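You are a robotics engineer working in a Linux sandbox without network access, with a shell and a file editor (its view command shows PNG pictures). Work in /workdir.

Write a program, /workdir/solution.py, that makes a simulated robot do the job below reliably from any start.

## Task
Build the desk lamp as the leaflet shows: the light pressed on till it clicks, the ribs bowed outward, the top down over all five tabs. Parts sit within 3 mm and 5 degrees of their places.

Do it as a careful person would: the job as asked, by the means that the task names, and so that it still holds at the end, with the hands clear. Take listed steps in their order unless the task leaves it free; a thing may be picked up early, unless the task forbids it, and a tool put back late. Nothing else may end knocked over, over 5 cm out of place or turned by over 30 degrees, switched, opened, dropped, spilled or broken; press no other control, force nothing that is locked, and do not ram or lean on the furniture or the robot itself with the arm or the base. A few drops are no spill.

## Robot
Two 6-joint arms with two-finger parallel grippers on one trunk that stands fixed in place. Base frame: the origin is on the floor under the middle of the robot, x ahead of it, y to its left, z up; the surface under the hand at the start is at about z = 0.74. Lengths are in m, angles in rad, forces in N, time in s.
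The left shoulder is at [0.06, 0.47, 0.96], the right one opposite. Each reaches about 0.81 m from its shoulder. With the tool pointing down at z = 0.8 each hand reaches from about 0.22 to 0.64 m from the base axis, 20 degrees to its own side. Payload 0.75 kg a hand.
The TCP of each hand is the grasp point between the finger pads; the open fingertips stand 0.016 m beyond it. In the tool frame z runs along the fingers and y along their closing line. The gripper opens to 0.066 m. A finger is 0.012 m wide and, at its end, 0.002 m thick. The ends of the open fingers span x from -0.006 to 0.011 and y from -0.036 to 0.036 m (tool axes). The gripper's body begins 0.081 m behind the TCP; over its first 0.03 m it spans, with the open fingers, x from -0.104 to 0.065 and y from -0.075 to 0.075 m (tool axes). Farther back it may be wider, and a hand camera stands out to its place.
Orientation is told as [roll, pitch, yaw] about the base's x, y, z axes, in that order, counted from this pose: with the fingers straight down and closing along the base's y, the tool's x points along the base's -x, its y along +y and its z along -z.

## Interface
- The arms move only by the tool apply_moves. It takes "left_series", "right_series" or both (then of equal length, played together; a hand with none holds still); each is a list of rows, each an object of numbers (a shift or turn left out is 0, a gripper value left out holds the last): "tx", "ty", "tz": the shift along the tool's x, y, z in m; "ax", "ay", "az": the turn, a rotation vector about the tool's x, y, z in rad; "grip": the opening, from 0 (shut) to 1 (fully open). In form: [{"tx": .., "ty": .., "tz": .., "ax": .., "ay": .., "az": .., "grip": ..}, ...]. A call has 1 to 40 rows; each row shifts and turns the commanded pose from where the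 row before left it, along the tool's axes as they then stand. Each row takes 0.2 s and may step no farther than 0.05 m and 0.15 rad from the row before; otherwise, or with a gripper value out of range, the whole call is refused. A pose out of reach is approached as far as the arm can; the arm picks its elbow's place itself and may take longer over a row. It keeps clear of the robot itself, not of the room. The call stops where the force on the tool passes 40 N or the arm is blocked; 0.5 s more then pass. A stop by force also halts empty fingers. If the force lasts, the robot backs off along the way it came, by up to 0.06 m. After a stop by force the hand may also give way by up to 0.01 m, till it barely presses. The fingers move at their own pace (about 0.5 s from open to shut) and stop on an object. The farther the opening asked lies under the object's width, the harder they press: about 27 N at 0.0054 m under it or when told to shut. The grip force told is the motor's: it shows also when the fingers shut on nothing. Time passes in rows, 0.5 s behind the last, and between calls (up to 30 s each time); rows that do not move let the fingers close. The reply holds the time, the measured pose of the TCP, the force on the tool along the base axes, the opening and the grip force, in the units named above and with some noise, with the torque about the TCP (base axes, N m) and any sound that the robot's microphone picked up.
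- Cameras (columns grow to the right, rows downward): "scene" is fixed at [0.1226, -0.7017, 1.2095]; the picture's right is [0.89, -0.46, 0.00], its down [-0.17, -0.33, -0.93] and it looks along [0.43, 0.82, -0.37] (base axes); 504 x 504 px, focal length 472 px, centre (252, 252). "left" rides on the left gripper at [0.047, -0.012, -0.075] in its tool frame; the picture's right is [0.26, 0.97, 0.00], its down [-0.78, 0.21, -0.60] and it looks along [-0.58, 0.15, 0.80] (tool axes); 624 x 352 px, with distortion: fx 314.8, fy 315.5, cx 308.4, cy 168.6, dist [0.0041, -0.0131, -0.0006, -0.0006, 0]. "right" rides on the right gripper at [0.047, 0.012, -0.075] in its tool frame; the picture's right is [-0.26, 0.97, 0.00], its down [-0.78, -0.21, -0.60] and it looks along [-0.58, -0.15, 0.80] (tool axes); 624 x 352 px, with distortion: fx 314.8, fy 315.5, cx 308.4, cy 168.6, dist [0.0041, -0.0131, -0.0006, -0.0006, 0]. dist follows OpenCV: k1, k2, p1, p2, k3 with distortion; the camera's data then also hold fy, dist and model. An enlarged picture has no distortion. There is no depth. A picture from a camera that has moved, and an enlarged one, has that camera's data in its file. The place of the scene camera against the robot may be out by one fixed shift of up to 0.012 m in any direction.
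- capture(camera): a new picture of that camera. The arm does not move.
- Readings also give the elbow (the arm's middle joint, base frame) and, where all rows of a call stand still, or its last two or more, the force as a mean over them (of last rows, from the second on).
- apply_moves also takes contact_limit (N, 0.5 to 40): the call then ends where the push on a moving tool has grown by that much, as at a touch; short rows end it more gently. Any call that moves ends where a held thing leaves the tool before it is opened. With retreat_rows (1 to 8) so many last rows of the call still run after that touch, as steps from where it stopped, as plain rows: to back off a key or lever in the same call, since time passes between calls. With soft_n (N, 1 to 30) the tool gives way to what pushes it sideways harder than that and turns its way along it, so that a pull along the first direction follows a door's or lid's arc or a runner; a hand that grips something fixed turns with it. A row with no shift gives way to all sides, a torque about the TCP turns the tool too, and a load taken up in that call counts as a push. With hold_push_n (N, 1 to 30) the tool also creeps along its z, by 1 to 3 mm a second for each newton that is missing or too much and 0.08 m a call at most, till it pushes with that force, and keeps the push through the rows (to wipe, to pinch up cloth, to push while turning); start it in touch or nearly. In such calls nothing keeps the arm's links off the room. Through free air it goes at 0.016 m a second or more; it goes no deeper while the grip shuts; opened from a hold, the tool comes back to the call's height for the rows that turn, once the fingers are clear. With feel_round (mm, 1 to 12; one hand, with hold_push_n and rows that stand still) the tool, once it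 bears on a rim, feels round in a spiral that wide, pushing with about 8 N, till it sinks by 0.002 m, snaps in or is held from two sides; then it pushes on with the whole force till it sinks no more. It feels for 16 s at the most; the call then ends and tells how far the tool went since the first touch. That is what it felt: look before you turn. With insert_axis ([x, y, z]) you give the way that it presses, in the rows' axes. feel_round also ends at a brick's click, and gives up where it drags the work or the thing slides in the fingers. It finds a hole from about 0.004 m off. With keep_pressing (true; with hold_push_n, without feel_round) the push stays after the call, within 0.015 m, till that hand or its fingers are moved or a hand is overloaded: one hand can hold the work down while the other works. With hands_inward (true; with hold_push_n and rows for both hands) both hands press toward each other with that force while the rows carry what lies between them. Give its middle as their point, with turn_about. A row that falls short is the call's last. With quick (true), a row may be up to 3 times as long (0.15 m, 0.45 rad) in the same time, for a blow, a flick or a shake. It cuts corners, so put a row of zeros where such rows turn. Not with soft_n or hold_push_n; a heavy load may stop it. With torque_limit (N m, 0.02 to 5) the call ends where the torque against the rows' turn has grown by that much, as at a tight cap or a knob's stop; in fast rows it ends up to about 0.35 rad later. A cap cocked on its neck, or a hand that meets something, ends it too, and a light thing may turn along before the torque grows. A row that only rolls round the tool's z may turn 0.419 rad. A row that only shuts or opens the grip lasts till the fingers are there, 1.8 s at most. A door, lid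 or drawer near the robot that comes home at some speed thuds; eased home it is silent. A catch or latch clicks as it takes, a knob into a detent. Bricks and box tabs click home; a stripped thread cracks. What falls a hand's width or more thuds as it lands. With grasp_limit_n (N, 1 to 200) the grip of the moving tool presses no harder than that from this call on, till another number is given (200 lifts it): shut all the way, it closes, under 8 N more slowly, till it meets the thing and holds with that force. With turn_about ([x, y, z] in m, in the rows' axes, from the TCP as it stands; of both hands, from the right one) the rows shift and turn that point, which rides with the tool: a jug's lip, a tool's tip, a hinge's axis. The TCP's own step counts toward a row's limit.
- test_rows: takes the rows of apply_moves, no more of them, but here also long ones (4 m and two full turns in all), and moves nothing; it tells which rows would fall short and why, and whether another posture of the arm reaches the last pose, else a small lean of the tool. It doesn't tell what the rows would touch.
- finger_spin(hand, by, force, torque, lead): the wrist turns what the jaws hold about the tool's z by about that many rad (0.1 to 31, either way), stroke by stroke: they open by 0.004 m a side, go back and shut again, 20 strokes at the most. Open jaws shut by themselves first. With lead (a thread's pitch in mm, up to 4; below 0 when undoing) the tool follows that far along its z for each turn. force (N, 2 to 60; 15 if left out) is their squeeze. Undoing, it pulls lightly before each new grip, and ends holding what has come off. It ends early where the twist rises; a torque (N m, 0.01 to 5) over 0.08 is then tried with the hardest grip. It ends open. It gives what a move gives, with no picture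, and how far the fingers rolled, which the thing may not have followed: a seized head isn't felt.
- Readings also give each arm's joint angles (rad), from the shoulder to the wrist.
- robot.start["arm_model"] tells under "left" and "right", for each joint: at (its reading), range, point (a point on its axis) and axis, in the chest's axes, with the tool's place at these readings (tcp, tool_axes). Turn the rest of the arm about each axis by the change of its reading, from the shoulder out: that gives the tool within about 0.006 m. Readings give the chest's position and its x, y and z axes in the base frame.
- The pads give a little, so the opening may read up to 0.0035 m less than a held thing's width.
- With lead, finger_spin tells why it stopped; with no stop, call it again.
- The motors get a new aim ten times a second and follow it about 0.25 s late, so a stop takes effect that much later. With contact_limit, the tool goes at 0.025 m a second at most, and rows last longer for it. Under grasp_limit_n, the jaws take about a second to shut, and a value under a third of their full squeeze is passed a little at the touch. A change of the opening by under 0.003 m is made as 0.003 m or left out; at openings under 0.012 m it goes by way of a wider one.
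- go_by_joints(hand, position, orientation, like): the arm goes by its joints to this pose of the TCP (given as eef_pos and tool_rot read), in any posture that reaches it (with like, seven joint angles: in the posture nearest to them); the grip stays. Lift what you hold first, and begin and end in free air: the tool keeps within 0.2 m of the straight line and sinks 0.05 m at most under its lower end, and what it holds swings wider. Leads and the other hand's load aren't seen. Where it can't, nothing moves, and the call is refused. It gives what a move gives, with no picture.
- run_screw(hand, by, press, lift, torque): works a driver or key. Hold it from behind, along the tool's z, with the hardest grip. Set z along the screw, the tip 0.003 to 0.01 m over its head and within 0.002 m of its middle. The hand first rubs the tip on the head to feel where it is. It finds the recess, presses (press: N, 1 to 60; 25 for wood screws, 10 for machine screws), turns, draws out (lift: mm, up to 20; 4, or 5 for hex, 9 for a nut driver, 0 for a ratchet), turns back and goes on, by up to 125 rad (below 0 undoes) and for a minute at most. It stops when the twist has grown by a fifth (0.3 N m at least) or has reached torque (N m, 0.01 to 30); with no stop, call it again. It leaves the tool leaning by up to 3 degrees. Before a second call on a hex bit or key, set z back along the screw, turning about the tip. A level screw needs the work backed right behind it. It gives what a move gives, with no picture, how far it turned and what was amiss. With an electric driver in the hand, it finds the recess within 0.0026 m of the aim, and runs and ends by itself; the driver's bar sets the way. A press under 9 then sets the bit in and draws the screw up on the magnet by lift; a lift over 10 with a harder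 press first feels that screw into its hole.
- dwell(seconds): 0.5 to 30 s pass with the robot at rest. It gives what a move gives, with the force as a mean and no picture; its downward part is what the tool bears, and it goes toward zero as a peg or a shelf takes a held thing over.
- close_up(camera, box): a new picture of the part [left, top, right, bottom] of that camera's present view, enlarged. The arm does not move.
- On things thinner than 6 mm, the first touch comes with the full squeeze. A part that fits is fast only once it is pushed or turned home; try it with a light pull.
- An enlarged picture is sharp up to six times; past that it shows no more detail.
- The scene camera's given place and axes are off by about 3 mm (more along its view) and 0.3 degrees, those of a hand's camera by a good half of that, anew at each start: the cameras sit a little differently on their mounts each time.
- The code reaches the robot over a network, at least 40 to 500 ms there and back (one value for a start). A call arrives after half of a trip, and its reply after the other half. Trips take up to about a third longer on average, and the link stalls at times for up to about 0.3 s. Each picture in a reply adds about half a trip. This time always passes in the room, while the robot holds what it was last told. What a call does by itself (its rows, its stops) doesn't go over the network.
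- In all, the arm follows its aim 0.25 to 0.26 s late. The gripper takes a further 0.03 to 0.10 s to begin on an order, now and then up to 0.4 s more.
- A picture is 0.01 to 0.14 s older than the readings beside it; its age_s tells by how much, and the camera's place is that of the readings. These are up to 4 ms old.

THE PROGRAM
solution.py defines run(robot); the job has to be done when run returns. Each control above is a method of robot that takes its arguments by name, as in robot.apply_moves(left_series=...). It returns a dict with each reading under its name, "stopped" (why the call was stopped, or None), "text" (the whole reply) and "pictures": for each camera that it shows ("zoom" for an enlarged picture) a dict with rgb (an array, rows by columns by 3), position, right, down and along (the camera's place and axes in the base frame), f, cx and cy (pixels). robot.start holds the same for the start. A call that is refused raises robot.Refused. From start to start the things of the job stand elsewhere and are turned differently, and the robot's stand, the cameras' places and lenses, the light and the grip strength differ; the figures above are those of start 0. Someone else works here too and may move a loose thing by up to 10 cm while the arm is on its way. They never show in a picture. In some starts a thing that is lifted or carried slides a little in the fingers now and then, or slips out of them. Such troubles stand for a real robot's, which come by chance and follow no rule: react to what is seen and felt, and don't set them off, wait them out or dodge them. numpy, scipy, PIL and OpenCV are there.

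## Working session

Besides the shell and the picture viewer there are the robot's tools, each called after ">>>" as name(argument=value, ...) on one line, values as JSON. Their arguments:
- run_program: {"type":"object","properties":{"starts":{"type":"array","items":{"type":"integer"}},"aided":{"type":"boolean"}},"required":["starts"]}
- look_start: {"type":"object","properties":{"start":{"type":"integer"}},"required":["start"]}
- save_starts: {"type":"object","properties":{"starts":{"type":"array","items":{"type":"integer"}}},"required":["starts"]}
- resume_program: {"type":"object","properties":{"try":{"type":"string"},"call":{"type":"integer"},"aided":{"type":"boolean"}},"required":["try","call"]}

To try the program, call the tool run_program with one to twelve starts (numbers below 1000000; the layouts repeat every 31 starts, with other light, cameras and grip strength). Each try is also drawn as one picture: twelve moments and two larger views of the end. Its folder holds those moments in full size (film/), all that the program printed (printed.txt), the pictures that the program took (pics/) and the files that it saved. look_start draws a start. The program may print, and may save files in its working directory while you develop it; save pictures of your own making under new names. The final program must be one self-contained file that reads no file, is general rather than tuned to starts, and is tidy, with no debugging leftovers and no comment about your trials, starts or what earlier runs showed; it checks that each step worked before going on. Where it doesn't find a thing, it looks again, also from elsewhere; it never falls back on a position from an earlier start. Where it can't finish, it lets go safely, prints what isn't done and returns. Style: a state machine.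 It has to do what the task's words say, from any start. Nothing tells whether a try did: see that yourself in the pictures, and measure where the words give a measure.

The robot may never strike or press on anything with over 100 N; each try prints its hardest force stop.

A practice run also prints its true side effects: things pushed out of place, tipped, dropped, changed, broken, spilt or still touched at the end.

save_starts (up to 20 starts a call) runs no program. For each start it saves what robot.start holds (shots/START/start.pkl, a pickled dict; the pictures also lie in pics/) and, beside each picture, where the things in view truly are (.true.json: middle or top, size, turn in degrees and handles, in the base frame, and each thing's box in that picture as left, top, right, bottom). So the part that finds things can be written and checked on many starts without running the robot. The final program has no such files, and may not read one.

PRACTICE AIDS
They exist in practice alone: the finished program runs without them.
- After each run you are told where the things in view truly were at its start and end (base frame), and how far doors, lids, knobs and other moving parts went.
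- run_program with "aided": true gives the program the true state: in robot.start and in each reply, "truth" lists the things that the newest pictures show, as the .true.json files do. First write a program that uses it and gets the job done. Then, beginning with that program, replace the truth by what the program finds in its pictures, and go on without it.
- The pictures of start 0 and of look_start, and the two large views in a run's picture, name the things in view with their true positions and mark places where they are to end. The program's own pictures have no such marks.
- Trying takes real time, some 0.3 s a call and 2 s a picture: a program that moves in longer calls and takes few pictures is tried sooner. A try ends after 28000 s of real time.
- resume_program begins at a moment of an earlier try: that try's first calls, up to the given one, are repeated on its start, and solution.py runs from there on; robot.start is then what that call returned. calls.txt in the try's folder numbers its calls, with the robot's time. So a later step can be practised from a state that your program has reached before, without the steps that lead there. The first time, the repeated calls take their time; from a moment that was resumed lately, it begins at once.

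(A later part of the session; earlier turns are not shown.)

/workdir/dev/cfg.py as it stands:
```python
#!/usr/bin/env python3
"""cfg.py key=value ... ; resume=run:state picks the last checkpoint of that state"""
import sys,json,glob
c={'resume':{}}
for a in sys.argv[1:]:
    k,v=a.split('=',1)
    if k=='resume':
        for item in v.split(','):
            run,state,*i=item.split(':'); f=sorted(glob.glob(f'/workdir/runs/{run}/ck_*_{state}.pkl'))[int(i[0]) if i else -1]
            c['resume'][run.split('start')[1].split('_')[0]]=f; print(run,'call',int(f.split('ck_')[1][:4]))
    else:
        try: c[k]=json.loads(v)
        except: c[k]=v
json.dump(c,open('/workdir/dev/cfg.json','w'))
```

View /workdir/my/m1.png

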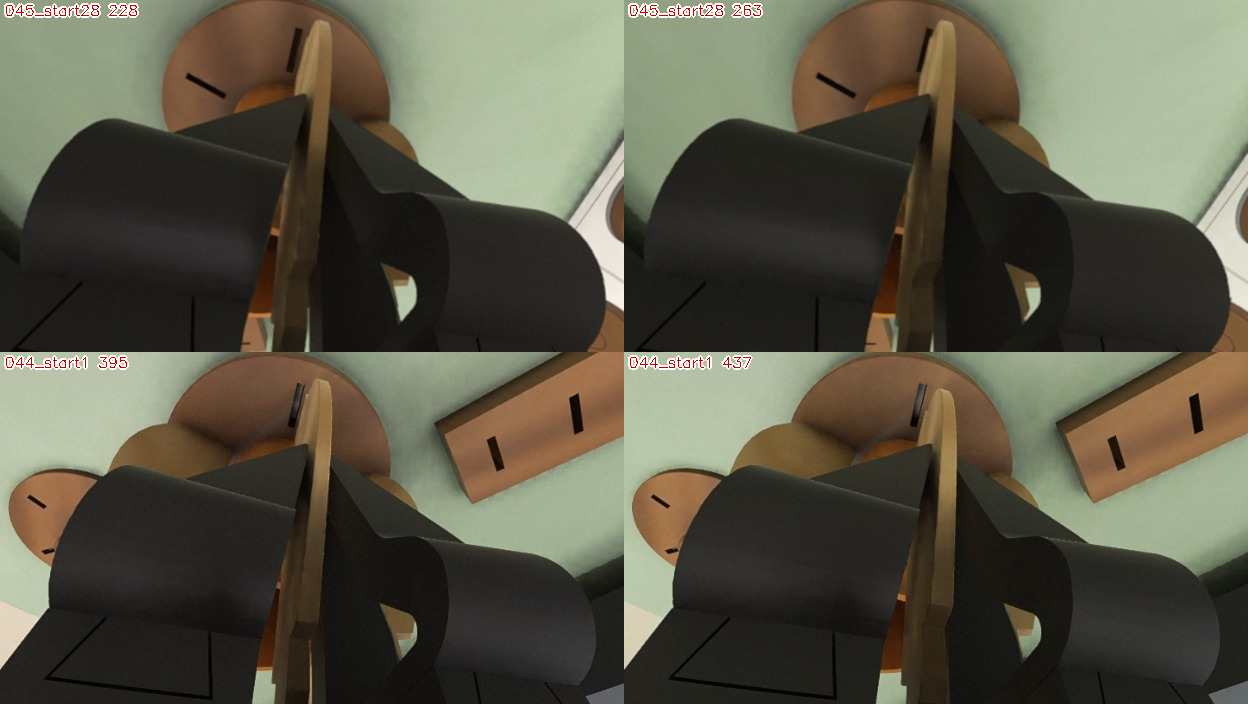

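```bash
cd /workdir/dev && ./cfg.py; cat cfg.json; wc -l p1_core.py p2_vision.py p3_arm.py p4_plan.py p5_job.py; cat p1_core.py
```

```text
{"resume": {}}  194 p1_core.py
  395 p2_vision.py
  287 p3_arm.py
  184 p4_plan.py
  668 p5_job.py
 1728 total
from functools import partial
from itertools import chain, product

import cv2
import numpy as np
from scipy import ndimage
from scipy.optimize import least_squares
from scipy.spatial.transform import Rotation

MM = 0.001
DEG = np.pi / 180
UP = np.array([0.0, 0.0, 1.0])
DOWNWARD = np.diag([-1.0, 1.0, -1.0])
TABLE = 0.74


class Trouble(Exception):
    """A step did not work out; the state machine decides whether to try it again."""


# ---------------------------------------------------------------- poses

def rot(vector):
    return cv2.Rodrigues(np.asarray(vector, float))[0]


def rot_x(a):
    c, s = np.cos(a), np.sin(a)
    return np.array([[1, 0, 0], [0, c, -s], [0, s, c]])


def rot_y(a):
    c, s = np.cos(a), np.sin(a)
    return np.array([[c, 0, s], [0, 1, 0], [-s, 0, c]])


def rot_z(a):
    c, s = np.cos(a), np.sin(a)
    return np.array([[c, -s, 0], [s, c, 0], [0, 0, 1]])


def rotvec(R):
    axis = np.array([R[2, 1] - R[1, 2], R[0, 2] - R[2, 0], R[1, 0] - R[0, 1]]) / 2
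    cosine, sine = (np.trace(R) - 1) / 2, np.sqrt(axis @ axis)
    if cosine < -0.9:
        return Rotation.from_matrix(R).as_rotvec()
    return axis * (np.arctan2(sine, cosine) / sine if sine > 1e-9 else 1.0)


def pose(R=None, p=(0, 0, 0)):
    T = np.eye(4)
    if R is not None:
        T[:3, :3] = R
    T[:3, 3] = p
    return T


def flat_pose(x, y, z, yaw=0.0):
    return pose(rot_z(yaw), (x, y, z))


def inverse(T):
    return pose(T[:3, :3].T, -T[:3, :3].T @ T[:3, 3])


def carry(T, points):
    return np.asarray(points, float) @ T[:3, :3].T + T[:3, 3]


def motion(x):
    """The pose for a shift x[:3] and a rotation vector x[3:]."""
    return pose(rot(x[3:]), x[:3])


def difference(A, B):
    """Shift and rotation vector that lead from A to B, in A's axes."""
    D = inverse(A) @ B
    return np.r_[D[:3, 3], rotvec(D[:3, :3])]


def shifted(T, by):
    return pose(T[:3, :3], T[:3, 3] + by)


def yaw_of(T):
    return np.arctan2(T[1, 0], T[0, 0])


def tilt_of(T):
    return np.arccos(np.clip(abs(T[2, 2]), 0, 1))


def wrap(angle, period=2 * np.pi):
    return (angle + period / 2) % period - period / 2


def norm(v):
    return np.linalg.norm(v, axis=-1)


def unit(v):
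    return v / np.maximum(norm(v), 1e-12)[..., None]


def tool_axes(yaw, lean=0.0):
    """Fingers down with the camera looking along yaw; lean swings the fingers that way too."""
    return rot_z(yaw) @ rot_y(-lean) @ DOWNWARD


def between(A, B, step=0.02, turn=0.1):
    """Evenly spaced poses from A (left out) to B."""
    v, d = rotvec(A[:3, :3].T @ B[:3, :3]), B[:3, 3] - A[:3, 3]
    n = max(1, int(np.ceil(max(norm(d) / step, norm(v) / turn))))
    return [pose(A[:3, :3] @ rot(v * k / n), A[:3, 3] + d * k / n) for k in range(1, n + 1)]


def camera_pose(data):
    u, _, v = np.linalg.svd(np.c_[data["right"], data["down"], data["along"]])
    return pose(u @ v, data["position"])


# ---------------------------------------------------------------- arm geometry

SHOULDER = {"left": np.array([0.06, 0.47, 0.96]), "right": np.array([0.06, -0.47, 0.96])}
JOINT_SIGNS = {"left": np.array([-1, 1, 1, -1, 1, -1]), "right": np.ones(6)}
UPPER_ARM = np.array([0.06, 0.0, 0.3])
FOREARM, HAND = 0.3, 0.2
WRIST_REACH = 0.595
JOINT_LOW = np.array([-3.0, -1.75, 0.1, -2.97, -1.75, -2.97])
JOINT_HIGH = np.array([3.0, 1.18, 3.0, 2.97, 2.14, 2.97])


def forward(shoulder, q):
    upper = rot_z(q[0]) @ rot_y(q[1])
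    fore = upper @ rot_y(q[2])
    hand = fore @ rot_z(q[3]) @ rot_y(q[4]) @ rot_z(q[5])
    return pose(hand, shoulder + upper @ UPPER_ARM + fore[:, 2] * FOREARM + hand[:, 2] * HAND)


def backward(shoulder, T, near=None):
    """Joint angles for a tool pose, elbow up; a wrist beyond reach gives the stretched arm.
    The wrist is bent downward, or else the way that comes nearer to the given angles."""
    w = T[:3, 3] - T[:3, 2] * HAND - shoulder
    length, kink = norm(UPPER_ARM), np.arctan2(UPPER_ARM[0], UPPER_ARM[2])
    bend = np.arccos(np.clip((w @ w - length ** 2 - FOREARM ** 2) / (2 * length * FOREARM), -1, 1))
    rise = np.arctan2(FOREARM * np.sin(bend), length + FOREARM * np.cos(bend))
    q = [np.arctan2(w[1], w[0]), np.arctan2(np.hypot(w[0], w[1]), w[2]) - rise - kink, bend + kink]
    R = (rot_z(q[0]) @ rot_y(q[1] + q[2])).T @ T[:3, :3]
    q = np.array(q + [np.arctan2(R[1, 2], R[0, 2]), np.arccos(np.clip(R[2, 2], -1, 1)), np.arctan2(R[2, 1], -R[2, 0])])
    return flipped(q) if near is not None and np.cos(q[3] - near[3]) < 0 else q


def jacobian(shoulder, q, point):
    """How a point that rides with the tool shifts and turns for each joint's turn."""
    upper = rot_z(q[0]) @ rot_y(q[1])
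    fore = upper @ rot_y(q[2])
    wrist = fore @ rot_z(q[3])
    axes = np.array([UP, upper[:, 1], upper[:, 1], fore[:, 2], wrist[:, 1], (wrist @ rot_y(q[4]))[:, 2]])
    elbow = shoulder + upper @ UPPER_ARM
    places = np.array([shoulder] * 2 + [elbow] + [elbow + fore[:, 2] * FOREARM] * 3)
    return np.c_[np.cross(axes, point - places), axes].T


def flipped(q):
    """The same tool pose with the wrist bent the other way."""
    return np.r_[q[:3], wrap(q[3] + np.pi), -q[4], wrap(q[5] + np.pi)]


def levers(q):
    """How far the weight beyond shoulder, elbow and wrist hangs out, as a measure of their load."""
    upper = UPPER_ARM[0] * np.cos(q[1]) + UPPER_ARM[2] * np.sin(q[1])
    fore = FOREARM * np.sin(q[1] + q[2])
    hand = 0.4 * HAND * (np.sin(q[1] + q[2]) * np.cos(q[4]) + np.cos(q[1] + q[2]) * np.sin(q[4]) * np.cos(q[3]))
    return np.array([0.0, upper + 0.7 * (fore + hand), fore + hand, 0.0, hand, 0.0])


def reaches(side, *poses, spare=0.0, flip=False, bend=0.2):
    """Whether the arm can follow these poses, one close after the other, with its wrist bent one way."""
    q = None
    for T in poses:
        if norm(T[:3, 3] - T[:3, 2] * HAND - SHOULDER[side]) > WRIST_REACH - spare:
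            return False
        before, q = q, backward(SHOULDER[side], T, q)
        if before is None and flip:
            q = flipped(q)
        jumps = before is not None and abs(q - before).max() > 1.0
        if jumps or abs(q[4]) < bend or (q < JOINT_LOW).any() or (q > JOINT_HIGH).any():
            return False
    return True


def bearing(side, point):
    """The direction from a shoulder to a point."""
    return np.arctan2(point[1] - SHOULDER[side][1], point[0] - SHOULDER[side][0])
```

```bash
cd /workdir/dev && cat p2_vision.py
```

```text
from p1_core import *  # DBG


# ---------------------------------------------------------------- pictures

OTHER, MAT, WALNUT, PLYWOOD, ORANGE, YELLOW, WHITE, DARK, OUTSIDE = range(9)
REDNESS, YELLOWNESS, PALENESS = (1.0, -0.5, -0.5), (0.5, 0.5, -1.0), (0.3, -1.0, 0.7)
BLONDNESS = (-0.7, 1.5, -0.5)      # tells plywood from walnut and from the tube
DARKNESS = (-0.3, -0.3, -0.4)
USUAL_MAT = np.array([165.0, 180.0, 146.0])


def grow(mask, by):
    return cv2.distanceTransform((~mask).astype(np.uint8), cv2.DIST_L2, 3) <= by


def mat_colour(rgb):
    """The colour of the green mat, which serves as the grey card; None if little of it shows."""
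    pixels = rgb[::3, ::3].reshape(-1, 3)
    green = (pixels[:, 1] > 1.02 * pixels[:, 0]) & (pixels[:, 1] > 1.1 * pixels[:, 2]) & (pixels[:, 1] > 90)
    return np.median(pixels[green], axis=0) if green.mean() > 0.15 else None


class View:
    """A picture with its camera's pose and its pixels sorted into colour classes."""

    def __init__(self, data, camera, mat):
        self.pose = camera
        self.focal = np.array([data["f"], data.get("fy", data["f"])])
        self.centre = np.array([data["cx"], data["cy"]])
        self.dist = data.get("dist", np.zeros(5))
        self.colour = (data["rgb"].astype(np.float32) + 4) / np.float32(mat + 4)
        self.size = np.array(self.colour.shape[1::-1])
        smooth = cv2.GaussianBlur(self.colour, (0, 0), 1.0)
        u, v = np.log(smooth[..., 0] / smooth[..., 1]), np.log(smooth[..., 2] / smooth[..., 1])
        w, light = u + 0.45 * v, smooth.max(axis=2)
        self.labels = np.select(
            [(light < 0.34) & (u < 0.3), (abs(u - 0.02) < 0.09) & (abs(v) < 0.065), (v < -0.24) & (w < 0.09),
             (v < -0.78 * u) & (u > 0.38), (v < -0.55), w > 0.28, (u > 0.21) & (v < -0.12),
             (v > 0.05) & (u > 0.05) & (u < 0.22) & (light > 0.6)],
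            [DARK, MAT, YELLOW, ORANGE, YELLOW, WALNUT, PLYWOOD, WHITE], OTHER).astype(np.uint8)
        thick = ~grow(self.labels != DARK, 0.02 * data["f"])
        self.hidden = grow(thick, 0.035 * data["f"]) & grow(self.labels == DARK, 0.008 * data["f"])

    def pixels(self, points):
        """Pixel places of points given in the camera's frame."""
        depth = np.maximum(points[..., 2], 1e-3)
        x, y = np.clip(points[..., 0] / depth, -3, 3), np.clip(points[..., 1] / depth, -3, 3)
        k1, k2, p1, p2, _ = self.dist
        r2 = np.minimum(x * x + y * y, 1.6)
        gain = 1 + r2 * (k1 + r2 * k2)
        bent = np.stack([x * gain + 2 * p1 * x * y + p2 * (r2 + 2 * x * x),
                         y * gain + 2 * p2 * x * y + p1 * (r2 + 2 * y * y)], axis=-1)
        return bent * self.focal + self.centre

    def project(self, points):
        return self.pixels(carry(inverse(self.pose), points))

    def read(self, image, uv, outside):
        inside = ((uv >= 0) & (uv < self.size)).all(axis=-1)
        index = np.clip(uv, 0, self.size - 1).astype(int)
        return np.where(inside, image[index[..., 1], index[..., 0]], outside)

    def classes(self, points):
        return self.read(self.labels, self.project(points), OUTSIDE)

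    def cover(self, bodies, margin=1.5 * MM):
        """The pixels behind the fingers and behind these convex bodies (sets of corner points)."""
        mask = self.hidden.astype(np.uint8)
        for corners in bodies:
            hull = cv2.convexHull(np.round(self.project(corners)).astype(np.int32))
            width = 2 * margin * self.focal[0] / norm(corners.mean(axis=0) - self.pose[:3, 3])
            cv2.fillConvexPoly(mask, hull, 1)
            cv2.polylines(mask, [hull], True, 1, int(width) + 1)
        return mask.astype(bool)


# ---------------------------------------------------------------- models of the parts

def ring(radius, z=0.0, count=16):
    a = np.arange(count) * 2 * np.pi / count
    return np.c_[radius * np.cos(a), radius * np.sin(a), np.full(count, z)] * MM


def rectangle(x0, x1, y0, y1, z=0.0):
    return np.array([[x0, y0, z], [x1, y0, z], [x1, y1, z], [x0, y1, z]]) * MM


def along_outline(corners, spacing):
    """Points along a closed outline, with the direction of the side that each lies on."""
    points, tangents = [], []
    for a, b in zip(corners, np.roll(corners, -1, axis=0)):
        n = max(1, round(norm(b - a) / spacing))
        points += [a + (b - a) * (k + 0.5) / n for k in range(n)]
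        tangents += [unit(b - a)] * n
    return np.array(points), np.array(tangents)


def edge_rows(points, tangents, one, other, channel, always=False):
    """Edge samples: place, direction, the normals of the two faces that meet, colour weights, and
    whether the edge shows always or only where it is part of the silhouette."""
    parts = [np.broadcast_to(x, points.shape) for x in (points, tangents, one, other, channel)]
    return np.c_[np.hstack(parts), np.full(len(points), float(always))]


def solid_edges(corners, depth, channel, spacing=3 * MM, bottom=True):
    """The edges of a flat outline (counter-clockwise) that is drawn down by depth."""
    points, tangents = along_outline(corners, spacing)
    outward = np.cross(tangents, UP)
    rows = [edge_rows(points, tangents, outward, UP, channel)]
    if bottom:
        rows.append(edge_rows(points - UP * depth, tangents, outward, -UP, channel))
    sides = np.cross(unit(np.roll(corners, -1, axis=0) - corners), UP)
    for drop in np.arange(0.7 * spacing, depth - 0.5 * spacing, spacing):
        rows.append(edge_rows(corners - UP * drop, UP, sides, np.roll(sides, 1, axis=0), channel))
    return np.vstack(rows)


def turned_edges(profile, channel, count=48):
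    """The rims of a round solid whose profile is given as radius and height, from the bottom up."""
    outward = unit(ring(1, 0, count))
    slopes = unit(np.diff(np.array(profile, float), axis=0))
    faces = [-UP] + [outward * up - UP * out for out, up in slopes] + [UP]
    return np.vstack([edge_rows(ring(radius, z, count), np.cross(UP, outward), below, above, channel)
                      for (radius, z), below, above in zip(profile, faces, faces[1:])])


def marking_edges(corners, channel, spacing=2 * MM):
    """The edges of a patch on a face; the channel is higher inside than around it."""
    points, tangents = along_outline(corners, spacing)
    outward = np.cross(tangents, UP)
    return edge_rows(points, tangents, outward, outward, channel, always=True)


def placed_edges(rows, T):
    turned = [rows[:, k:k + 3] @ T[:3, :3].T for k in (3, 6, 9)]
    return np.hstack([carry(T, rows[:, :3])] + turned + [rows[:, 12:]])


def slot_edges(inner, outer, width):
    rows = marking_edges(rectangle(inner, outer, -width / 2, width / 2), np.negative(REDNESS))
    return np.vstack([placed_edges(rows, flat_pose(0, 0, 0, k * FIFTH)) for k in range(5)])


def slot_points(*radii):
    return np.vstack([ring(r, 0, 5) for r in radii])


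def spread_over(poses, points):
    return np.einsum("nij,kj->nki", poses[:, :3, :3], points) + poses[:, None, :3, 3]


class Probes:
    """Points of a part and around it, each with what its colour class counts for."""

    def __init__(self, *groups):
        self.points = np.vstack([points for points, *_ in groups])
        tables = []
        for points, weight, wanted, covering in groups:
            table = np.full(OUTSIDE + 1, -1.0)
            table[[DARK, OUTSIDE, *covering]] = 0
            table[list(wanted)] = 1
            tables.append(np.tile(table * weight / len(points), (len(points), 1)))
        self.table = np.vstack(tables) / sum(weight for _, weight, *_ in groups)

    def score(self, view, poses):
        return self.table[np.arange(len(self.points)), view.classes(spread_over(poses, self.points))].sum(axis=1)


class Part:
    def __init__(self, name, level, radius, height, colour, probes, edges, period=0.0, slots=None):
        self.name = name
        self.level = TABLE + level * MM      # height of its origin when it stands on the table
        self.radius, self.height = radius * MM, height * MM
        self.colour, self.probes, self.edges = colour, probes, edges
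        self.period, self.slots = period, slots    # the turn after which it looks the same; points in its slots
        self.middle = UP * (height / 2 - level) * MM
        self.hull = np.vstack([ring(radius, z - level, 24) for z in (0, height)])


FIFTH = 2 * np.pi / 5
SLOT_RADIUS = 48 * MM
RIB_BODY, RIB_TAB, RIB_TOP = 115.5 * MM, 15.5 * MM, 127.5 * MM
RIB_PITCH = 46 * MM
UPRIGHT = pose(rot_x(np.pi / 2))


def rib_outline():
    t = np.linspace(0, 1, 13)
    bow = np.c_[15 - 7 * t + 17 * np.sin(np.pi * t ** 0.7), 115.5 * t]
    top = [(2, 115.5), (2, 124.5), (0, 127.5), (-8, 127.5), (-10, 124.5), (-10, 115.5), (-16, 115.5)]
    foot = [(-16, 0), (-12, 0), (-12, -14.5), (-11, -15.5), (11, -15.5), (12, -14.5), (12, 0)]
    outline = np.vstack([bow, top, foot])
    return np.c_[outline, np.full(len(outline), 2.0)] * MM


RIB_EDGES = placed_edges(solid_edges(rib_outline(), 4 * MM, REDNESS), UPRIGHT)
RIB_FINE_EDGES = placed_edges(np.vstack([solid_edges(rib_outline(), 4 * MM, REDNESS, MM)] + [
    row for row in solid_edges(rib_outline(), 4 * MM, REDNESS, 0.15 * MM) if row[5]]), UPRIGHT)
RIB_CORNERS = carry(UPRIGHT, np.vstack([rib_outline(), rib_outline() - 4 * MM * UP]))
RIB_PIECES = [RIB_CORNERS[keep] for keep in (RIB_CORNERS[:, 2] > -MM, (RIB_CORNERS[:, 2] < MM) & (abs(RIB_CORNERS[:, 0]) < 13 * MM))]
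RIB_FACE = np.array([(x, 0, z) for x, z in ((-8, 30), (18, 30), (-8, 65), (18, 65), (-8, 100), (8, 100), (-4, 121))]) * MM
RIB_TAB_TOP = np.array([(x, y, 127.5) for x in (-7, -4, -1) for y in (-2, 0, 2)]) * MM
RIB_SHOULDER = np.array([(x, y, 115.5) for x in np.linspace(2.3, 7.7, 10) for y in (-1.2, -0.4, 0.4, 1.2)]) * MM
RIB_BY_SHOULDER = np.array([(x, y, z) for d in np.linspace(0.3, 2.5, 5) for x, z in ((8 + 0.3 * d, 115.5 - d), (2, 115.5 + d))
                            for y in (-1.2, -0.4, 0.4, 1.2)]) * MM
SLOT_EDGES = marking_edges(rectangle(-12.2, 12.2, -2.15, 2.15), DARKNESS, 0.4 * MM)
RIB_SEATS = [flat_pose(0, k * RIB_PITCH, 0) for k in range(-2, 3)]
STANDING = (PLYWOOD, ORANGE, OTHER)

BASE = Part("base", 25, 72, 33, (WALNUT,),
            Probes((ring(65, 0, 24), 3, (WALNUT,), STANDING), (ring(87, -12, 24), 3, (MAT,), STANDING),
                   (ring(4, 8, 6), 1, (YELLOW, ORANGE, WHITE), (PLYWOOD, OTHER))),
            np.vstack([solid_edges(ring(72, 0, 120), 0, REDNESS, bottom=False), slot_edges(36.2, 60.3, 3.9)]),
            FIFTH, slot_points(39, 45, 51, 57))
TOP = Part("top", 6, 60, 26, (WALNUT,),
           Probes((ring(55, 0, 24), 3, (WALNUT,), STANDING), (ring(67, -3, 24), 3, (MAT,), STANDING),
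                  (ring(4, 12, 6), 1, (WALNUT,), ())),
           np.vstack([solid_edges(ring(60, 0, 120), 6 * MM, REDNESS), slot_edges(37.8, 50.5, 4.45)]),
           FIFTH, slot_points(40, 44, 48))
PUCK = Part("light", 0, 24.5, 27, (YELLOW,),
            Probes((ring(10, 25, 8), 2, (YELLOW,), ()), (ring(20.5, 22, 12), 1, (WHITE,), (OTHER,)),
                   (ring(37, 12, 12), 1, (MAT,), STANDING + (WALNUT,))),
            np.vstack([marking_edges(ring(16.05, 22.1, 48), YELLOWNESS),
                       turned_edges(((24.5, 0), (24.5, 18.4), (20.8, 22.1)), PALENESS)[48:]]))
TUBE = Part("tube", 0, 28, 111, (ORANGE,),
            Probes((np.vstack([ring(25.5, 111, 12), ring(23, 55, 8), ring(23, 5, 12)]), 2, (ORANGE,), (WALNUT,)),
                   (np.vstack([ring(35, 111, 16), ring(35, 0, 16)]), 2, (MAT,), STANDING + (WALNUT, WHITE))),
            solid_edges(ring(28, 111, 72), 111 * MM, REDNESS))


def block_with(seats):
    """The slotted block with ribs in these seats; its x axis points the way of their bows."""
    groups = [(along_outline(rectangle(-24, 24, -109, 109), 16 * MM)[0], 1, (WALNUT,), STANDING),
              (along_outline(rectangle(-41, 41, -126, 126, -10), 16 * MM)[0], 1, (MAT,), STANDING)]
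    groups += [(carry(RIB_SEATS[k], RIB_FACE), 0.2, (PLYWOOD,), (OTHER, ORANGE)) for k in seats]
    edges = [solid_edges(rectangle(-30, 30, -115, 115), 20 * MM, REDNESS)]
    edges += [placed_edges(RIB_EDGES[RIB_EDGES[:, 2] > MM], RIB_SEATS[k]) for k in seats]
    return Part("block", 20, 119, 148 if seats else 20, (WALNUT, PLYWOOD), Probes(*groups), np.vstack(edges),
                2 * np.pi if seats else np.pi)


def finger_edges(near_y):
    """The outline of the open fingers' ends as a hand's camera sees it, in the tool's frame."""
    rows = []
    for y, outline in ((near_y, ((-3.4, -10), (-1.2, 15.1), (9.5, 14.6), (15.2, -10))),
                       (-near_y, ((-7.2, -10), (-1.8, 15.9), (8.5, 15.9), (16.4, -10)))):
        corners = np.array([(x * MM, y, z * MM) for x, z in outline])
        for a, b, outward in zip(corners, corners[1:], ((-1, 0, 0), UP, (1, 0, 0))):
            rows.append(edge_rows(np.linspace(a, b, 16)[2:-2], unit(b - a), outward, outward, DARKNESS, always=True))
    return np.vstack(rows)


def rib_silhouette(eye, channel):
    """Those of a rib's edges that have no other part of it before or behind them, as seen from eye."""
    rows = RIB_FINE_EDGES.copy()
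    rows[:, 12:15] = channel
    sight = rows[:, :3] + 0.15 * MM * (rows[:, 6:9] + rows[:, 9:12]) - eye
    ways = (np.linspace(-2, 2, 21)[:, None] * MM - eye[1]) / sight[:, 1]
    x, _, z = np.moveaxis(eye + sight * ways[..., None], -1, 0) / MM
    face = cv2.fillPoly(np.zeros((1600, 600), np.uint8), [np.int32(rib_outline()[:, :2] / MM * 10 + 200)], 1)
    return rows[~face[np.int32(z * 10 + 200).clip(0, 1599), np.int32(x * 10 + 200).clip(0, 599)].any(axis=0)]


def clear_of_ribs(rows, eye, seats):
    """Those of the block's edges that have no other rib before or behind them, as seen from eye."""
    for k in seats:
        y, sight = RIB_SEATS[k][1, 3], rows[:, :3] - eye
        x, _, z = (eye + sight * ((y - eye[1]) / sight[:, 1])[:, None]).T / MM
        rows = rows[(abs(x - 6) > 25) | (abs(z - 65) > 66) | (abs(rows[:, 1] - y) < 3 * MM)]
    return rows


# ---------------------------------------------------------------- finding and measuring

def grid_poses(xs, ys, z, yaws=(0.0,)):
    x, y, yaw = (a.ravel() for a in np.meshgrid(xs, ys, yaws))
    poses = np.tile(np.eye(4), (len(x), 1, 1))
    poses[:, 0, 0] = poses[:, 1, 1] = np.cos(yaw)
    poses[:, 0, 1], poses[:, 1, 0] = -np.sin(yaw), np.sin(yaw)
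    poses[:, :3, 3] = np.c_[x, y, np.full(len(x), z)]
    return poses


def best_pose(view, probes, poses):
    """The best-scoring pose; of several that score alike, the middle one."""
    scores = np.concatenate([probes.score(view, poses[k:k + 4000]) for k in range(0, len(poses), 4000)])
    best = poses[scores.argmax()]
    alike = poses[(scores > scores.max() - 0.02) & (norm(poses[:, :3, 3] - best[:3, 3]) < 0.015)]
    alike = alike[alike[:, :3, 0] @ best[:3, 0] > 0.98]
    return flat_pose(*alike[:, :3, 3].mean(axis=0), yaw_of(alike.mean(axis=0))), scores.max()


def spot(view, part, near=(0.47, 0.15), span=(0.3, 0.62), level=None):
    """Where the part most likely stands upright in this view, and how well it matches (1 at best)."""
    level = part.level if level is None else level
    step = min(part.radius / 6, 8 * MM)
    cells = grid_poses(*(c + np.arange(-s, s + step / 2, step) for c, s in zip(near, span)), level)
    likely = grow(np.isin(view.labels, part.colour), 0.03 * view.focal[0])
    cells = cells[view.read(likely, view.project(cells[:, :3, 3] + UP * 0.01), False)]
    if not len(cells):
        return None, -1.0
    coarse, fine = [0.0], np.zeros(1)
    if part.period and part.slots is None:
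        coarse, fine = np.arange(0, part.period, 0.12), np.arange(-4, 5) * 0.02
    T, _ = best_pose(view, part.probes, np.vstack([cells @ flat_pose(0, 0, 0, yaw) for yaw in coarse]))
    shifts = np.linspace(-step, step, 9)
    T, score = best_pose(view, part.probes, grid_poses(T[0, 3] + shifts, T[1, 3] + shifts, level, yaw_of(T) + fine))
    if part.slots is not None:
        shifts = np.arange(-4, 5) * MM
        poses = grid_poses(T[0, 3] + shifts, T[1, 3] + shifts, level, np.arange(0, part.period, 0.025))
        redness = cv2.GaussianBlur(view.colour @ np.float32(REDNESS), (0, 0), 1.0)
        redness[view.hidden] = usual = np.median(view.read(redness, view.project(carry(T, ring(45))), 0.3))
        T = poses[view.read(redness, view.project(spread_over(poses, part.slots)), usual).sum(axis=1).argmin()]
    return T, score


def find_edges(view, rows, T, reach, hidden):
    """Seeks the model's visible edges across their direction, up to reach pixels off.
    Returns the samples found, their normals and places in the picture, and how many were sought."""
    eye = inverse(T)[:3, 3] - rows[:, :3]
    one, other = (eye * rows[:, 6:9]).sum(axis=1), (eye * rows[:, 9:12]).sum(axis=1)
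    shown = (one * other < 0) | (rows[:, 15] > 0)
    rows, outward = rows[shown], (abs(other)[:, None] * rows[:, 6:9] + abs(one)[:, None] * rows[:, 9:12])[shown]
    outward[rows[:, 15] > 0] = rows[rows[:, 15] > 0, 6:9]
    uv = view.pixels(carry(T, rows[:, :3]))
    normals = unit(view.pixels(carry(T, rows[:, :3] + 1e-4 * rows[:, 3:6])) - uv)[:, ::-1] * (1, -1)
    normals *= np.sign(((view.pixels(carry(T, rows[:, :3] + 1e-4 * unit(outward))) - uv) * normals).sum(axis=1))[:, None]
    blur = max(0.8, view.focal[0] / 1200)
    steps = np.arange(-reach - 2 * blur, reach + 2 * blur + 0.01, 0.5)
    lines = uv[:, None] + steps[:, None] * normals[:, None]
    free = ~view.read(hidden, lines[:, abs(steps) <= 3], True).any(axis=1)
    rows, uv, normals, lines = rows[free], uv[free], normals[free], lines[free]
    if not len(rows):
        return rows, normals, uv, 0
    grid = np.float32(lines - 0.5)
    profiles = cv2.remap(view.colour, grid[..., 0], grid[..., 1], cv2.INTER_LINEAR, borderMode=cv2.BORDER_REPLICATE)
    slopes = -ndimage.gaussian_filter1d((profiles * rows[:, None, 12:15]).sum(axis=2), 2 * blur, order=1, mode="nearest")
    slopes *= 2 * blur * ~view.read(hidden, lines, True)
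    peak = (slopes * np.exp(-0.5 * (steps / (1.5 * reach)) ** 2) * (abs(steps) <= reach)).argmax(axis=1)
    a, b, c = (slopes[np.arange(len(peak)), np.clip(peak + k, 0, len(steps) - 1)] for k in (-1, 0, 1))
    offsets = steps[peak] + 0.25 * (a - c) / np.minimum(a - 2 * b + c, -1e-9)
    found = (b > 0.012) & (b >= a) & (b >= c)
    return rows[found], normals[found], (uv + offsets[:, None] * normals)[found], len(rows)


def fit(view, rows, guess, spread, reach=4 * MM, bodies=(), start=None):
    """Fits an edge model's pose. spread is how far it may lie from guess, as shifts and turns in
    its own axes. Returns the pose, the share of its visible edges that match, and their number."""
    hidden = view.cover(bodies)
    prior = inverse(view.pose) @ guess
    T = prior if start is None else inverse(view.pose) @ start
    scale = view.focal[0] / norm(carry(T, rows[:, :3].mean(axis=0)))
    noise = max(0.7, 0.2 * MM * scale)
    reach = max(reach * scale, 3 * noise)
    for reach in np.r_[reach, np.geomspace(reach, 3 * noise, 5)]:
        found, normals, places, sought = find_edges(view, rows, T, reach, hidden)
        if len(found) < 8:
            return guess, 0.0, 0

        def misses(pose_):
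            return ((view.pixels(carry(pose_, found[:, :3])) - places) * normals).sum(axis=1)

        for width in np.geomspace(reach, max(reach / 4, noise), 4):
            miss = misses(T)
            slopes = np.stack([(misses(T @ motion(d)) - miss) * 1e5 for d in np.eye(6) * 1e-5], axis=1)
            weights = 1 / (1 + (miss / width) ** 2) / noise
            system = np.vstack([slopes * weights[:, None], np.diag(1 / np.asarray(spread))])
            T = T @ motion(-np.linalg.lstsq(system, np.r_[miss * weights, difference(prior, T) / spread], rcond=None)[0])
    matched = int((abs(misses(T)) < 1.5 * noise).sum())
    view.debug = getattr(view, "debug", []) + [(places, misses(T), view.pixels(carry(T, found[:, :3])), found, normals)]  # DBG
    return view.pose @ T, matched / sought, matched


def fit_rib(view, guess, about, spread, reach, lowest=-1.0):
    """Fits a rib's outline, from that height of it up; spread counts at the point that it turns about."""
    rows = rib_silhouette(carry(inverse(guess), view.pose[:3, 3]), BLONDNESS)
    pivot = pose(None, carry(inverse(guess), about))
    rows = placed_edges(rows[(rows[:, 2] > lowest) & (rows[:, 2] < 0.1)], inverse(pivot))
    T, share, count = fit(view, rows, guess @ pivot, spread, reach)
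    return T @ inverse(pivot), share, count


def find_shoulder(view, T):
    """A held rib's pose, slid along its length till its shoulder lies on the band of shade that the hand casts there."""
    slides = np.arange(-16, 8, 0.1)[:, None] * MM * UP
    brightness = np.log(cv2.GaussianBlur(view.colour.mean(axis=2), (0, 0), 1.0))

    def seen(points):
        u, v = np.moveaxis(view.project(carry(T, points + slides[:, None])) - 0.5, -1, 0)
        return ndimage.map_coordinates(brightness, [v, u], order=1, mode="nearest").mean(axis=1)

    shade = seen(RIB_BY_SHOULDER) - seen(RIB_SHOULDER)
    view.shade = shade.max()  # DBG
    return T @ pose(None, slides[shade.argmax()]) if shade.max() > 0.06 else T
```

```bash
cd /workdir/dev && cat p3_arm.py
```

```text
from p2_vision import *  # DBG


# ---------------------------------------------------------------- the arms

class Calibration:
    """Where the hands truly are at given joint readings. Each arm's zero errors, its give under
    load and its camera's seat are learnt from pictures of the lamp base, which lies level."""

    SPREAD = np.r_[np.full(6, 0.03), np.full(3, 0.03), np.full(3, 0.4 * MM), np.full(3, 0.003)]
    NOISE = np.r_[np.full(3, 0.7 * MM), np.full(3, 0.004)]
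    AT_ODDS = 25.0

    def __init__(self, mounts):
        self.mounts = mounts
        self.values = {side: np.zeros(len(self.SPREAD)) for side in mounts}
        self.places, self.sightings, self.cost = [], [], 0.0

    def error(self, side, q):
        error = self.values[side][:6].copy()
        error[[1, 2, 4]] += self.values[side][6:9] * levers(q)[[1, 2, 4]]
        return error

    def tool(self, side, q):
        return forward(SHOULDER[side], q + self.error(side, q))

    def camera(self, side, q):
        return self.tool(side, q) @ motion(self.values[side][9:]) @ self.mounts[side]

    def joints(self, side, T, near=None):
        """The joint readings at which the tool truly stands at T."""
        q = backward(SHOULDER[side], T, near)
        return q - self.error(side, q - self.error(side, q))

    def base_moved(self):
        if self.places and self.places[-1] is not None:
            self.places.append(None)

    def learn(self, side, q, seen):
        """Takes in the base's pose as this arm's camera saw it; returns its pose on the table.
        A sighting that is at odds with those before it means that the base has been moved."""
        base = self.camera(side, q) @ seen
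        fresh = not self.places or self.places[-1] is None
        if fresh:
            self.places[-1:] = [np.r_[base[:2, 3], yaw_of(base)]]
        turns = round((self.places[-1][2] - yaw_of(base)) / FIFTH)
        self.sightings.append((side, q, seen @ flat_pose(0, 0, 0, turns * FIFTH), len(self.places) - 1))
        n = len(self.SPREAD)

        def misses(x):
            self.values = {"left": x[:n], "right": x[n:2 * n]}
            self.places = list(x[2 * n:].reshape(-1, 3))
            rows = [difference(self.place(k), self.camera(side_, q_) @ seen_) / self.NOISE
                    for side_, q_, seen_, k in self.sightings]
            return np.concatenate([x[:2 * n] / np.tile(self.SPREAD, 2)] + rows)

        start = np.concatenate([self.values["left"], self.values["right"]] + self.places)
        solved = least_squares(misses, start, x_scale=0.01, loss="soft_l1", f_scale=3.0, ftol=1e-3, max_nfev=8)
        self.rise = solved.cost - self.cost  # DBG
        if solved.cost > self.cost + self.AT_ODDS and not fresh:
            misses(start)
            self.sightings.pop()
            self.base_moved()
            return self.learn(side, q, seen)
        misses(solved.x)
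        self.cost = solved.cost
        return self.place(-1)

    def looks(self, side, here=False):
        """How often this arm has seen the base: in all, or where it stands now."""
        return sum(seer == side and (not here or k == len(self.places) - 1) for seer, _, _, k in self.sightings)

    def place(self, k):
        x, y, yaw = self.places[k]
        return flat_pose(x, y, BASE.level, yaw)


def read_pose(reply, side):
    return pose(Rotation.from_euler("xyz", reply[side + "_tool_rot"]).as_matrix() @ DOWNWARD, reply[side + "_eef_pos"])


def camera_mount(start, side):
    """Where a hand's camera sits on the tool, set right by where it sees the fingertips."""
    data = start["pictures"][side]
    view = View(data, inverse(read_pose(start, side)) @ camera_pose(data), USUAL_MAT)
    view.hidden[:] = False
    fingers = finger_edges(np.copysign(Arm.OPENING / 2, view.pose[1, 3]))
    tool, share, _ = fit(view, fingers, np.eye(4), np.repeat([2 * MM, 0.002], 3), 5 * MM)
    return inverse(tool) @ view.pose if share > 0.6 else view.pose


def eased(n):
    """n fractions of a way that begin and end gently."""
    steps = np.minimum(1, np.minimum(np.arange(1, n + 1) / 2, np.arange(n, 0, -1) / 3))
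    return np.cumsum(steps) / steps.sum()


class Arm:
    """Moves one hand to true poses, making up for the sag and the friction of its soft joints."""

    SAG = np.array([0.0, 0.05, 0.03, 0.0, 0.0, 0.0])
    FRICTION = np.array([0.0045, 0.013, 0.0105, 0.005, 0.006, 0.008])
    STIFFNESS = np.array([95.0, 165.0, 245.0, 48.0, 79.0, 15.0])
    SHAKE = (1.3, -1.15, 1.0, -0.85, 0.7, -0.55, 0.0)
    OPENING = 0.066

    def __init__(self, robot, side, calibration):
        self.robot, self.side, self.calibration = robot, side, calibration
        self.shoulder = SHOULDER[side]
        self.take(robot.start)
        self.command, self.goal = read_pose(robot.start, side), self.q
        self.trim, self.adrift = np.zeros(6), True
        self.lens = {key: value for key, value in robot.start["pictures"][side].items() if key != "rgb"}
        self.mat = USUAL_MAT

    def take(self, reply):
        """Takes in a reply; the finely told position of the tool sharpens the coarsely told angles."""
        self.reply, self.width = reply, reply[self.side + "_grip_width"]
        q = np.delete(reply[self.side + "_joint angles"], 2) * JOINT_SIGNS[self.side]
        near, told = forward(self.shoulder, q), read_pose(reply, self.side)
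        weights = np.repeat([20.0, 1.0], 3)
        miss = np.r_[told[:3, 3] - near[:3, 3], rotvec(told[:3, :3] @ near[:3, :3].T)] * weights
        system = np.vstack([jacobian(self.shoulder, q, near[:3, 3]) * weights[:, None], np.eye(6)])
        self.q = q + np.linalg.lstsq(system, np.r_[miss, np.zeros(6)], rcond=None)[0]

    @property
    def tool(self):
        return self.calibration.tool(self.side, self.q)

    def aim(self, q):
        """The joint command that leaves the arm at q."""
        return q - self.SAG * levers(q) + self.trim

    def give(self, force, point):
        """How far the joint commands must lead for the tool to push with this force at this point."""
        return jacobian(self.shoulder, self.q, point)[:3].T @ force / self.STIFFNESS

    @property
    def force(self):
        """The force on the tool."""
        return np.array(self.reply.get(self.side + "_mean force", self.reply[self.side + "_wrist_force"]))

    def send(self, commands, opening=None, **options):
        """Plays joint commands, one for each row; returns why the call stopped, if it did."""
        rows = []
        for command in commands:
            for target in between(self.command, forward(self.shoulder, command), 0.048, 0.145):
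                rows.append(dict(zip(("tx", "ty", "tz", "ax", "ay", "az"), difference(self.command, target).tolist())))
                self.command = target
        if opening is not None:
            rows[0]["grip"] = min(1.0, opening / self.OPENING)
        return self.play(rows, **options)

    def play(self, rows, **options):
        for k in range(0, len(rows), 40):
            self.take(self.robot.apply_moves(**{self.side + "_series": rows[k:k + 40]}, **options))
            stop = self.reply["stopped"] or ("out of reach" if "out of reach" in self.reply["text"] else None)
            if stop:
                self.adrift, self.goal = True, self.q
                self.command = forward(self.shoulder, self.aim(self.q))
                return stop
        return None

    def insist(self, stop):
        if stop:
            raise Trouble(f"the {self.side} arm fell short: {stop}")

    def swing(self, q):
        """Goes by the joints, through free air; the robot's command then agrees with the one kept here."""
        self.goal, command = q, self.aim(q)
        self.command = forward(self.shoulder, command)
        angles = Rotation.from_matrix(self.command[:3, :3] @ DOWNWARD).as_euler("xyz")
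        like = np.insert(command * JOINT_SIGNS[self.side], 2, 0.0)
        self.take(self.robot.go_by_joints(hand=self.side, position=self.command[:3, 3].tolist(),
                                          orientation=angles.tolist(), like=like.tolist()))
        self.adrift = bool(self.reply["stopped"])
        self.insist(self.reply["stopped"])

    def anchor(self):
        if self.adrift:
            self.swing(self.goal)

    @property
    def target(self):
        return self.calibration.tool(self.side, self.goal)

    def way(self, targets, speed):
        """Joint readings along straight lines through the targets; the hand never rolls through its stop."""
        way = [self.goal]
        for B in targets:
            A = self.calibration.tool(self.side, way[-1])
            turn = rotvec(B[:3, :3] @ A[:3, :3].T)
            middle = pose(rot(turn / 2) @ A[:3, :3], (A[:3, 3] + B[:3, 3]) / 2)
            rolls = [way[-1][5]] + [backward(self.shoulder, T, way[-1])[5] for T in (middle, B)]
            if abs(turn[2]) > 0.3 and abs(np.diff(rolls)).max() > np.pi:
                turn -= unit(turn) * 2 * np.pi
            for s in eased(int(max(norm(B[:3, 3] - A[:3, 3]) / (0.2 * speed), norm(turn) / 0.125)) + 3):
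                T = pose(rot(turn * s) @ A[:3, :3], A[:3, 3] + s * (B[:3, 3] - A[:3, 3]))
                way.append(self.calibration.joints(self.side, T, way[-1]))
        return np.array(way)

    def glide(self, *targets, speed=0.17, opening=None, **options):
        """Moves through the targets; returns why it stopped short, if it did."""
        way = self.way(targets, speed)
        drag = self.FRICTION * np.tanh(np.diff(way, axis=0) / 0.0003)
        commands = [self.aim(q) + d for q, d in zip(way[1:], drag)]
        self.goal = way[-1]
        return self.send(commands + [commands[-1], self.aim(self.goal)], opening, **options)

    def move(self, *targets, **options):
        self.insist(self.glide(*targets, **options))

    def go(self, T):
        """Moves through free air: straight, or by the joints where the wrist would have to whirl."""
        if abs(self.way([T], 0.1)[:, 4]).min() > 0.12:
            self.move(T)
        else:
            self.swing(self.calibration.joints(self.side, T, self.goal))

    def creep(self, targets, speed=0.05):
        """Goes on through targets that lie in a line; each step makes up for what the one before missed."""
        trim = self.trim
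        try:
            for T in targets:
                self.move(T, speed=speed)
                self.robot.note("   creep", self.side, difference(T, self.tool)[:3] / MM)  # DBG
                self.trim = self.trim + np.clip(self.goal - self.q, -0.01, 0.01)
        finally:
            self.trim = trim

    def settle(self, T, within=1.0 * MM, tries=3):
        """Shakes the joints into the middle of their friction till the tool stands at T."""
        self.goal = self.calibration.joints(self.side, T, self.goal)
        for _ in range(tries):
            self.insist(self.send([self.aim(self.goal) + size * self.FRICTION for size in self.SHAKE]))
            self.trim += 0.5 * np.clip(self.goal - self.q, -0.01, 0.01) * (self.SAG > 0)
            miss = difference(T, self.tool)
            self.robot.note("   settle", self.side, miss[:3] / MM, miss[3:] / DEG, "trim", self.trim * 1000)  # DBG
            if norm(miss[:2]) < within and abs(miss[2]) < 2 * within and norm(miss[3:]) < 6 * within:
                break

    def relax(self):
        """Stops pressing: the command goes to where the arm stands."""
        self.goal = self.q
        self.send([self.aim(self.q)] * 2)

    def grip(self, opening, force=None):
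        options = {} if force is None else {"grasp_limit_n": force}
        self.play([{"grip": min(1.0, opening / self.OPENING)}], **options)
        return self.width

    def look(self, centre=None, radius=None):
        """A picture of the hand's camera: all of it, or enlarged around a ball."""
        if centre is None:
            data = self.robot.capture(camera=self.side)["pictures"][self.side]
        else:
            x, y, z = carry(inverse(self.calibration.camera(self.side, self.q)), centre)
            f, size = self.lens["f"], np.array([624, 352])
            half = np.clip(f * radius * norm([x, y, z]) / z ** 2, 30, 175) * size / size[1]
            middle = np.clip([self.lens["cx"] + f * x / z, self.lens["cy"] + f * y / z], half, size - half)
            box = np.r_[middle - half, middle + half].round().astype(int).tolist()
            data = self.robot.close_up(camera=self.side, box=box)["pictures"]["zoom"]
        mat = mat_colour(data["rgb"])
        self.mat = self.mat if mat is None else mat
        view = View(data, self.calibration.camera(self.side, self.q), self.mat)
        view.side, view.q = self.side, self.q
        self.robot.keep(view, data)  # DBG
        return view


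class Load:
    """A part that a hand has taken: where it stood, and how it sits in the fingers."""

    def __init__(self, arm, name, origin, hull):
        self.arm, self.name, self.origin, self.hull = arm, name, origin, hull
        self.held, self.width = inverse(arm.tool) @ origin, arm.width

    @property
    def pose(self):
        return self.arm.tool @ self.held

    def slipped(self):
        return self.arm.width < 0.5 * self.width or "left the tool" in (self.arm.reply["stopped"] or "")

    def check(self):
        if self.slipped():
            raise Trouble(f"the {self.name} slipped out of the fingers")
```

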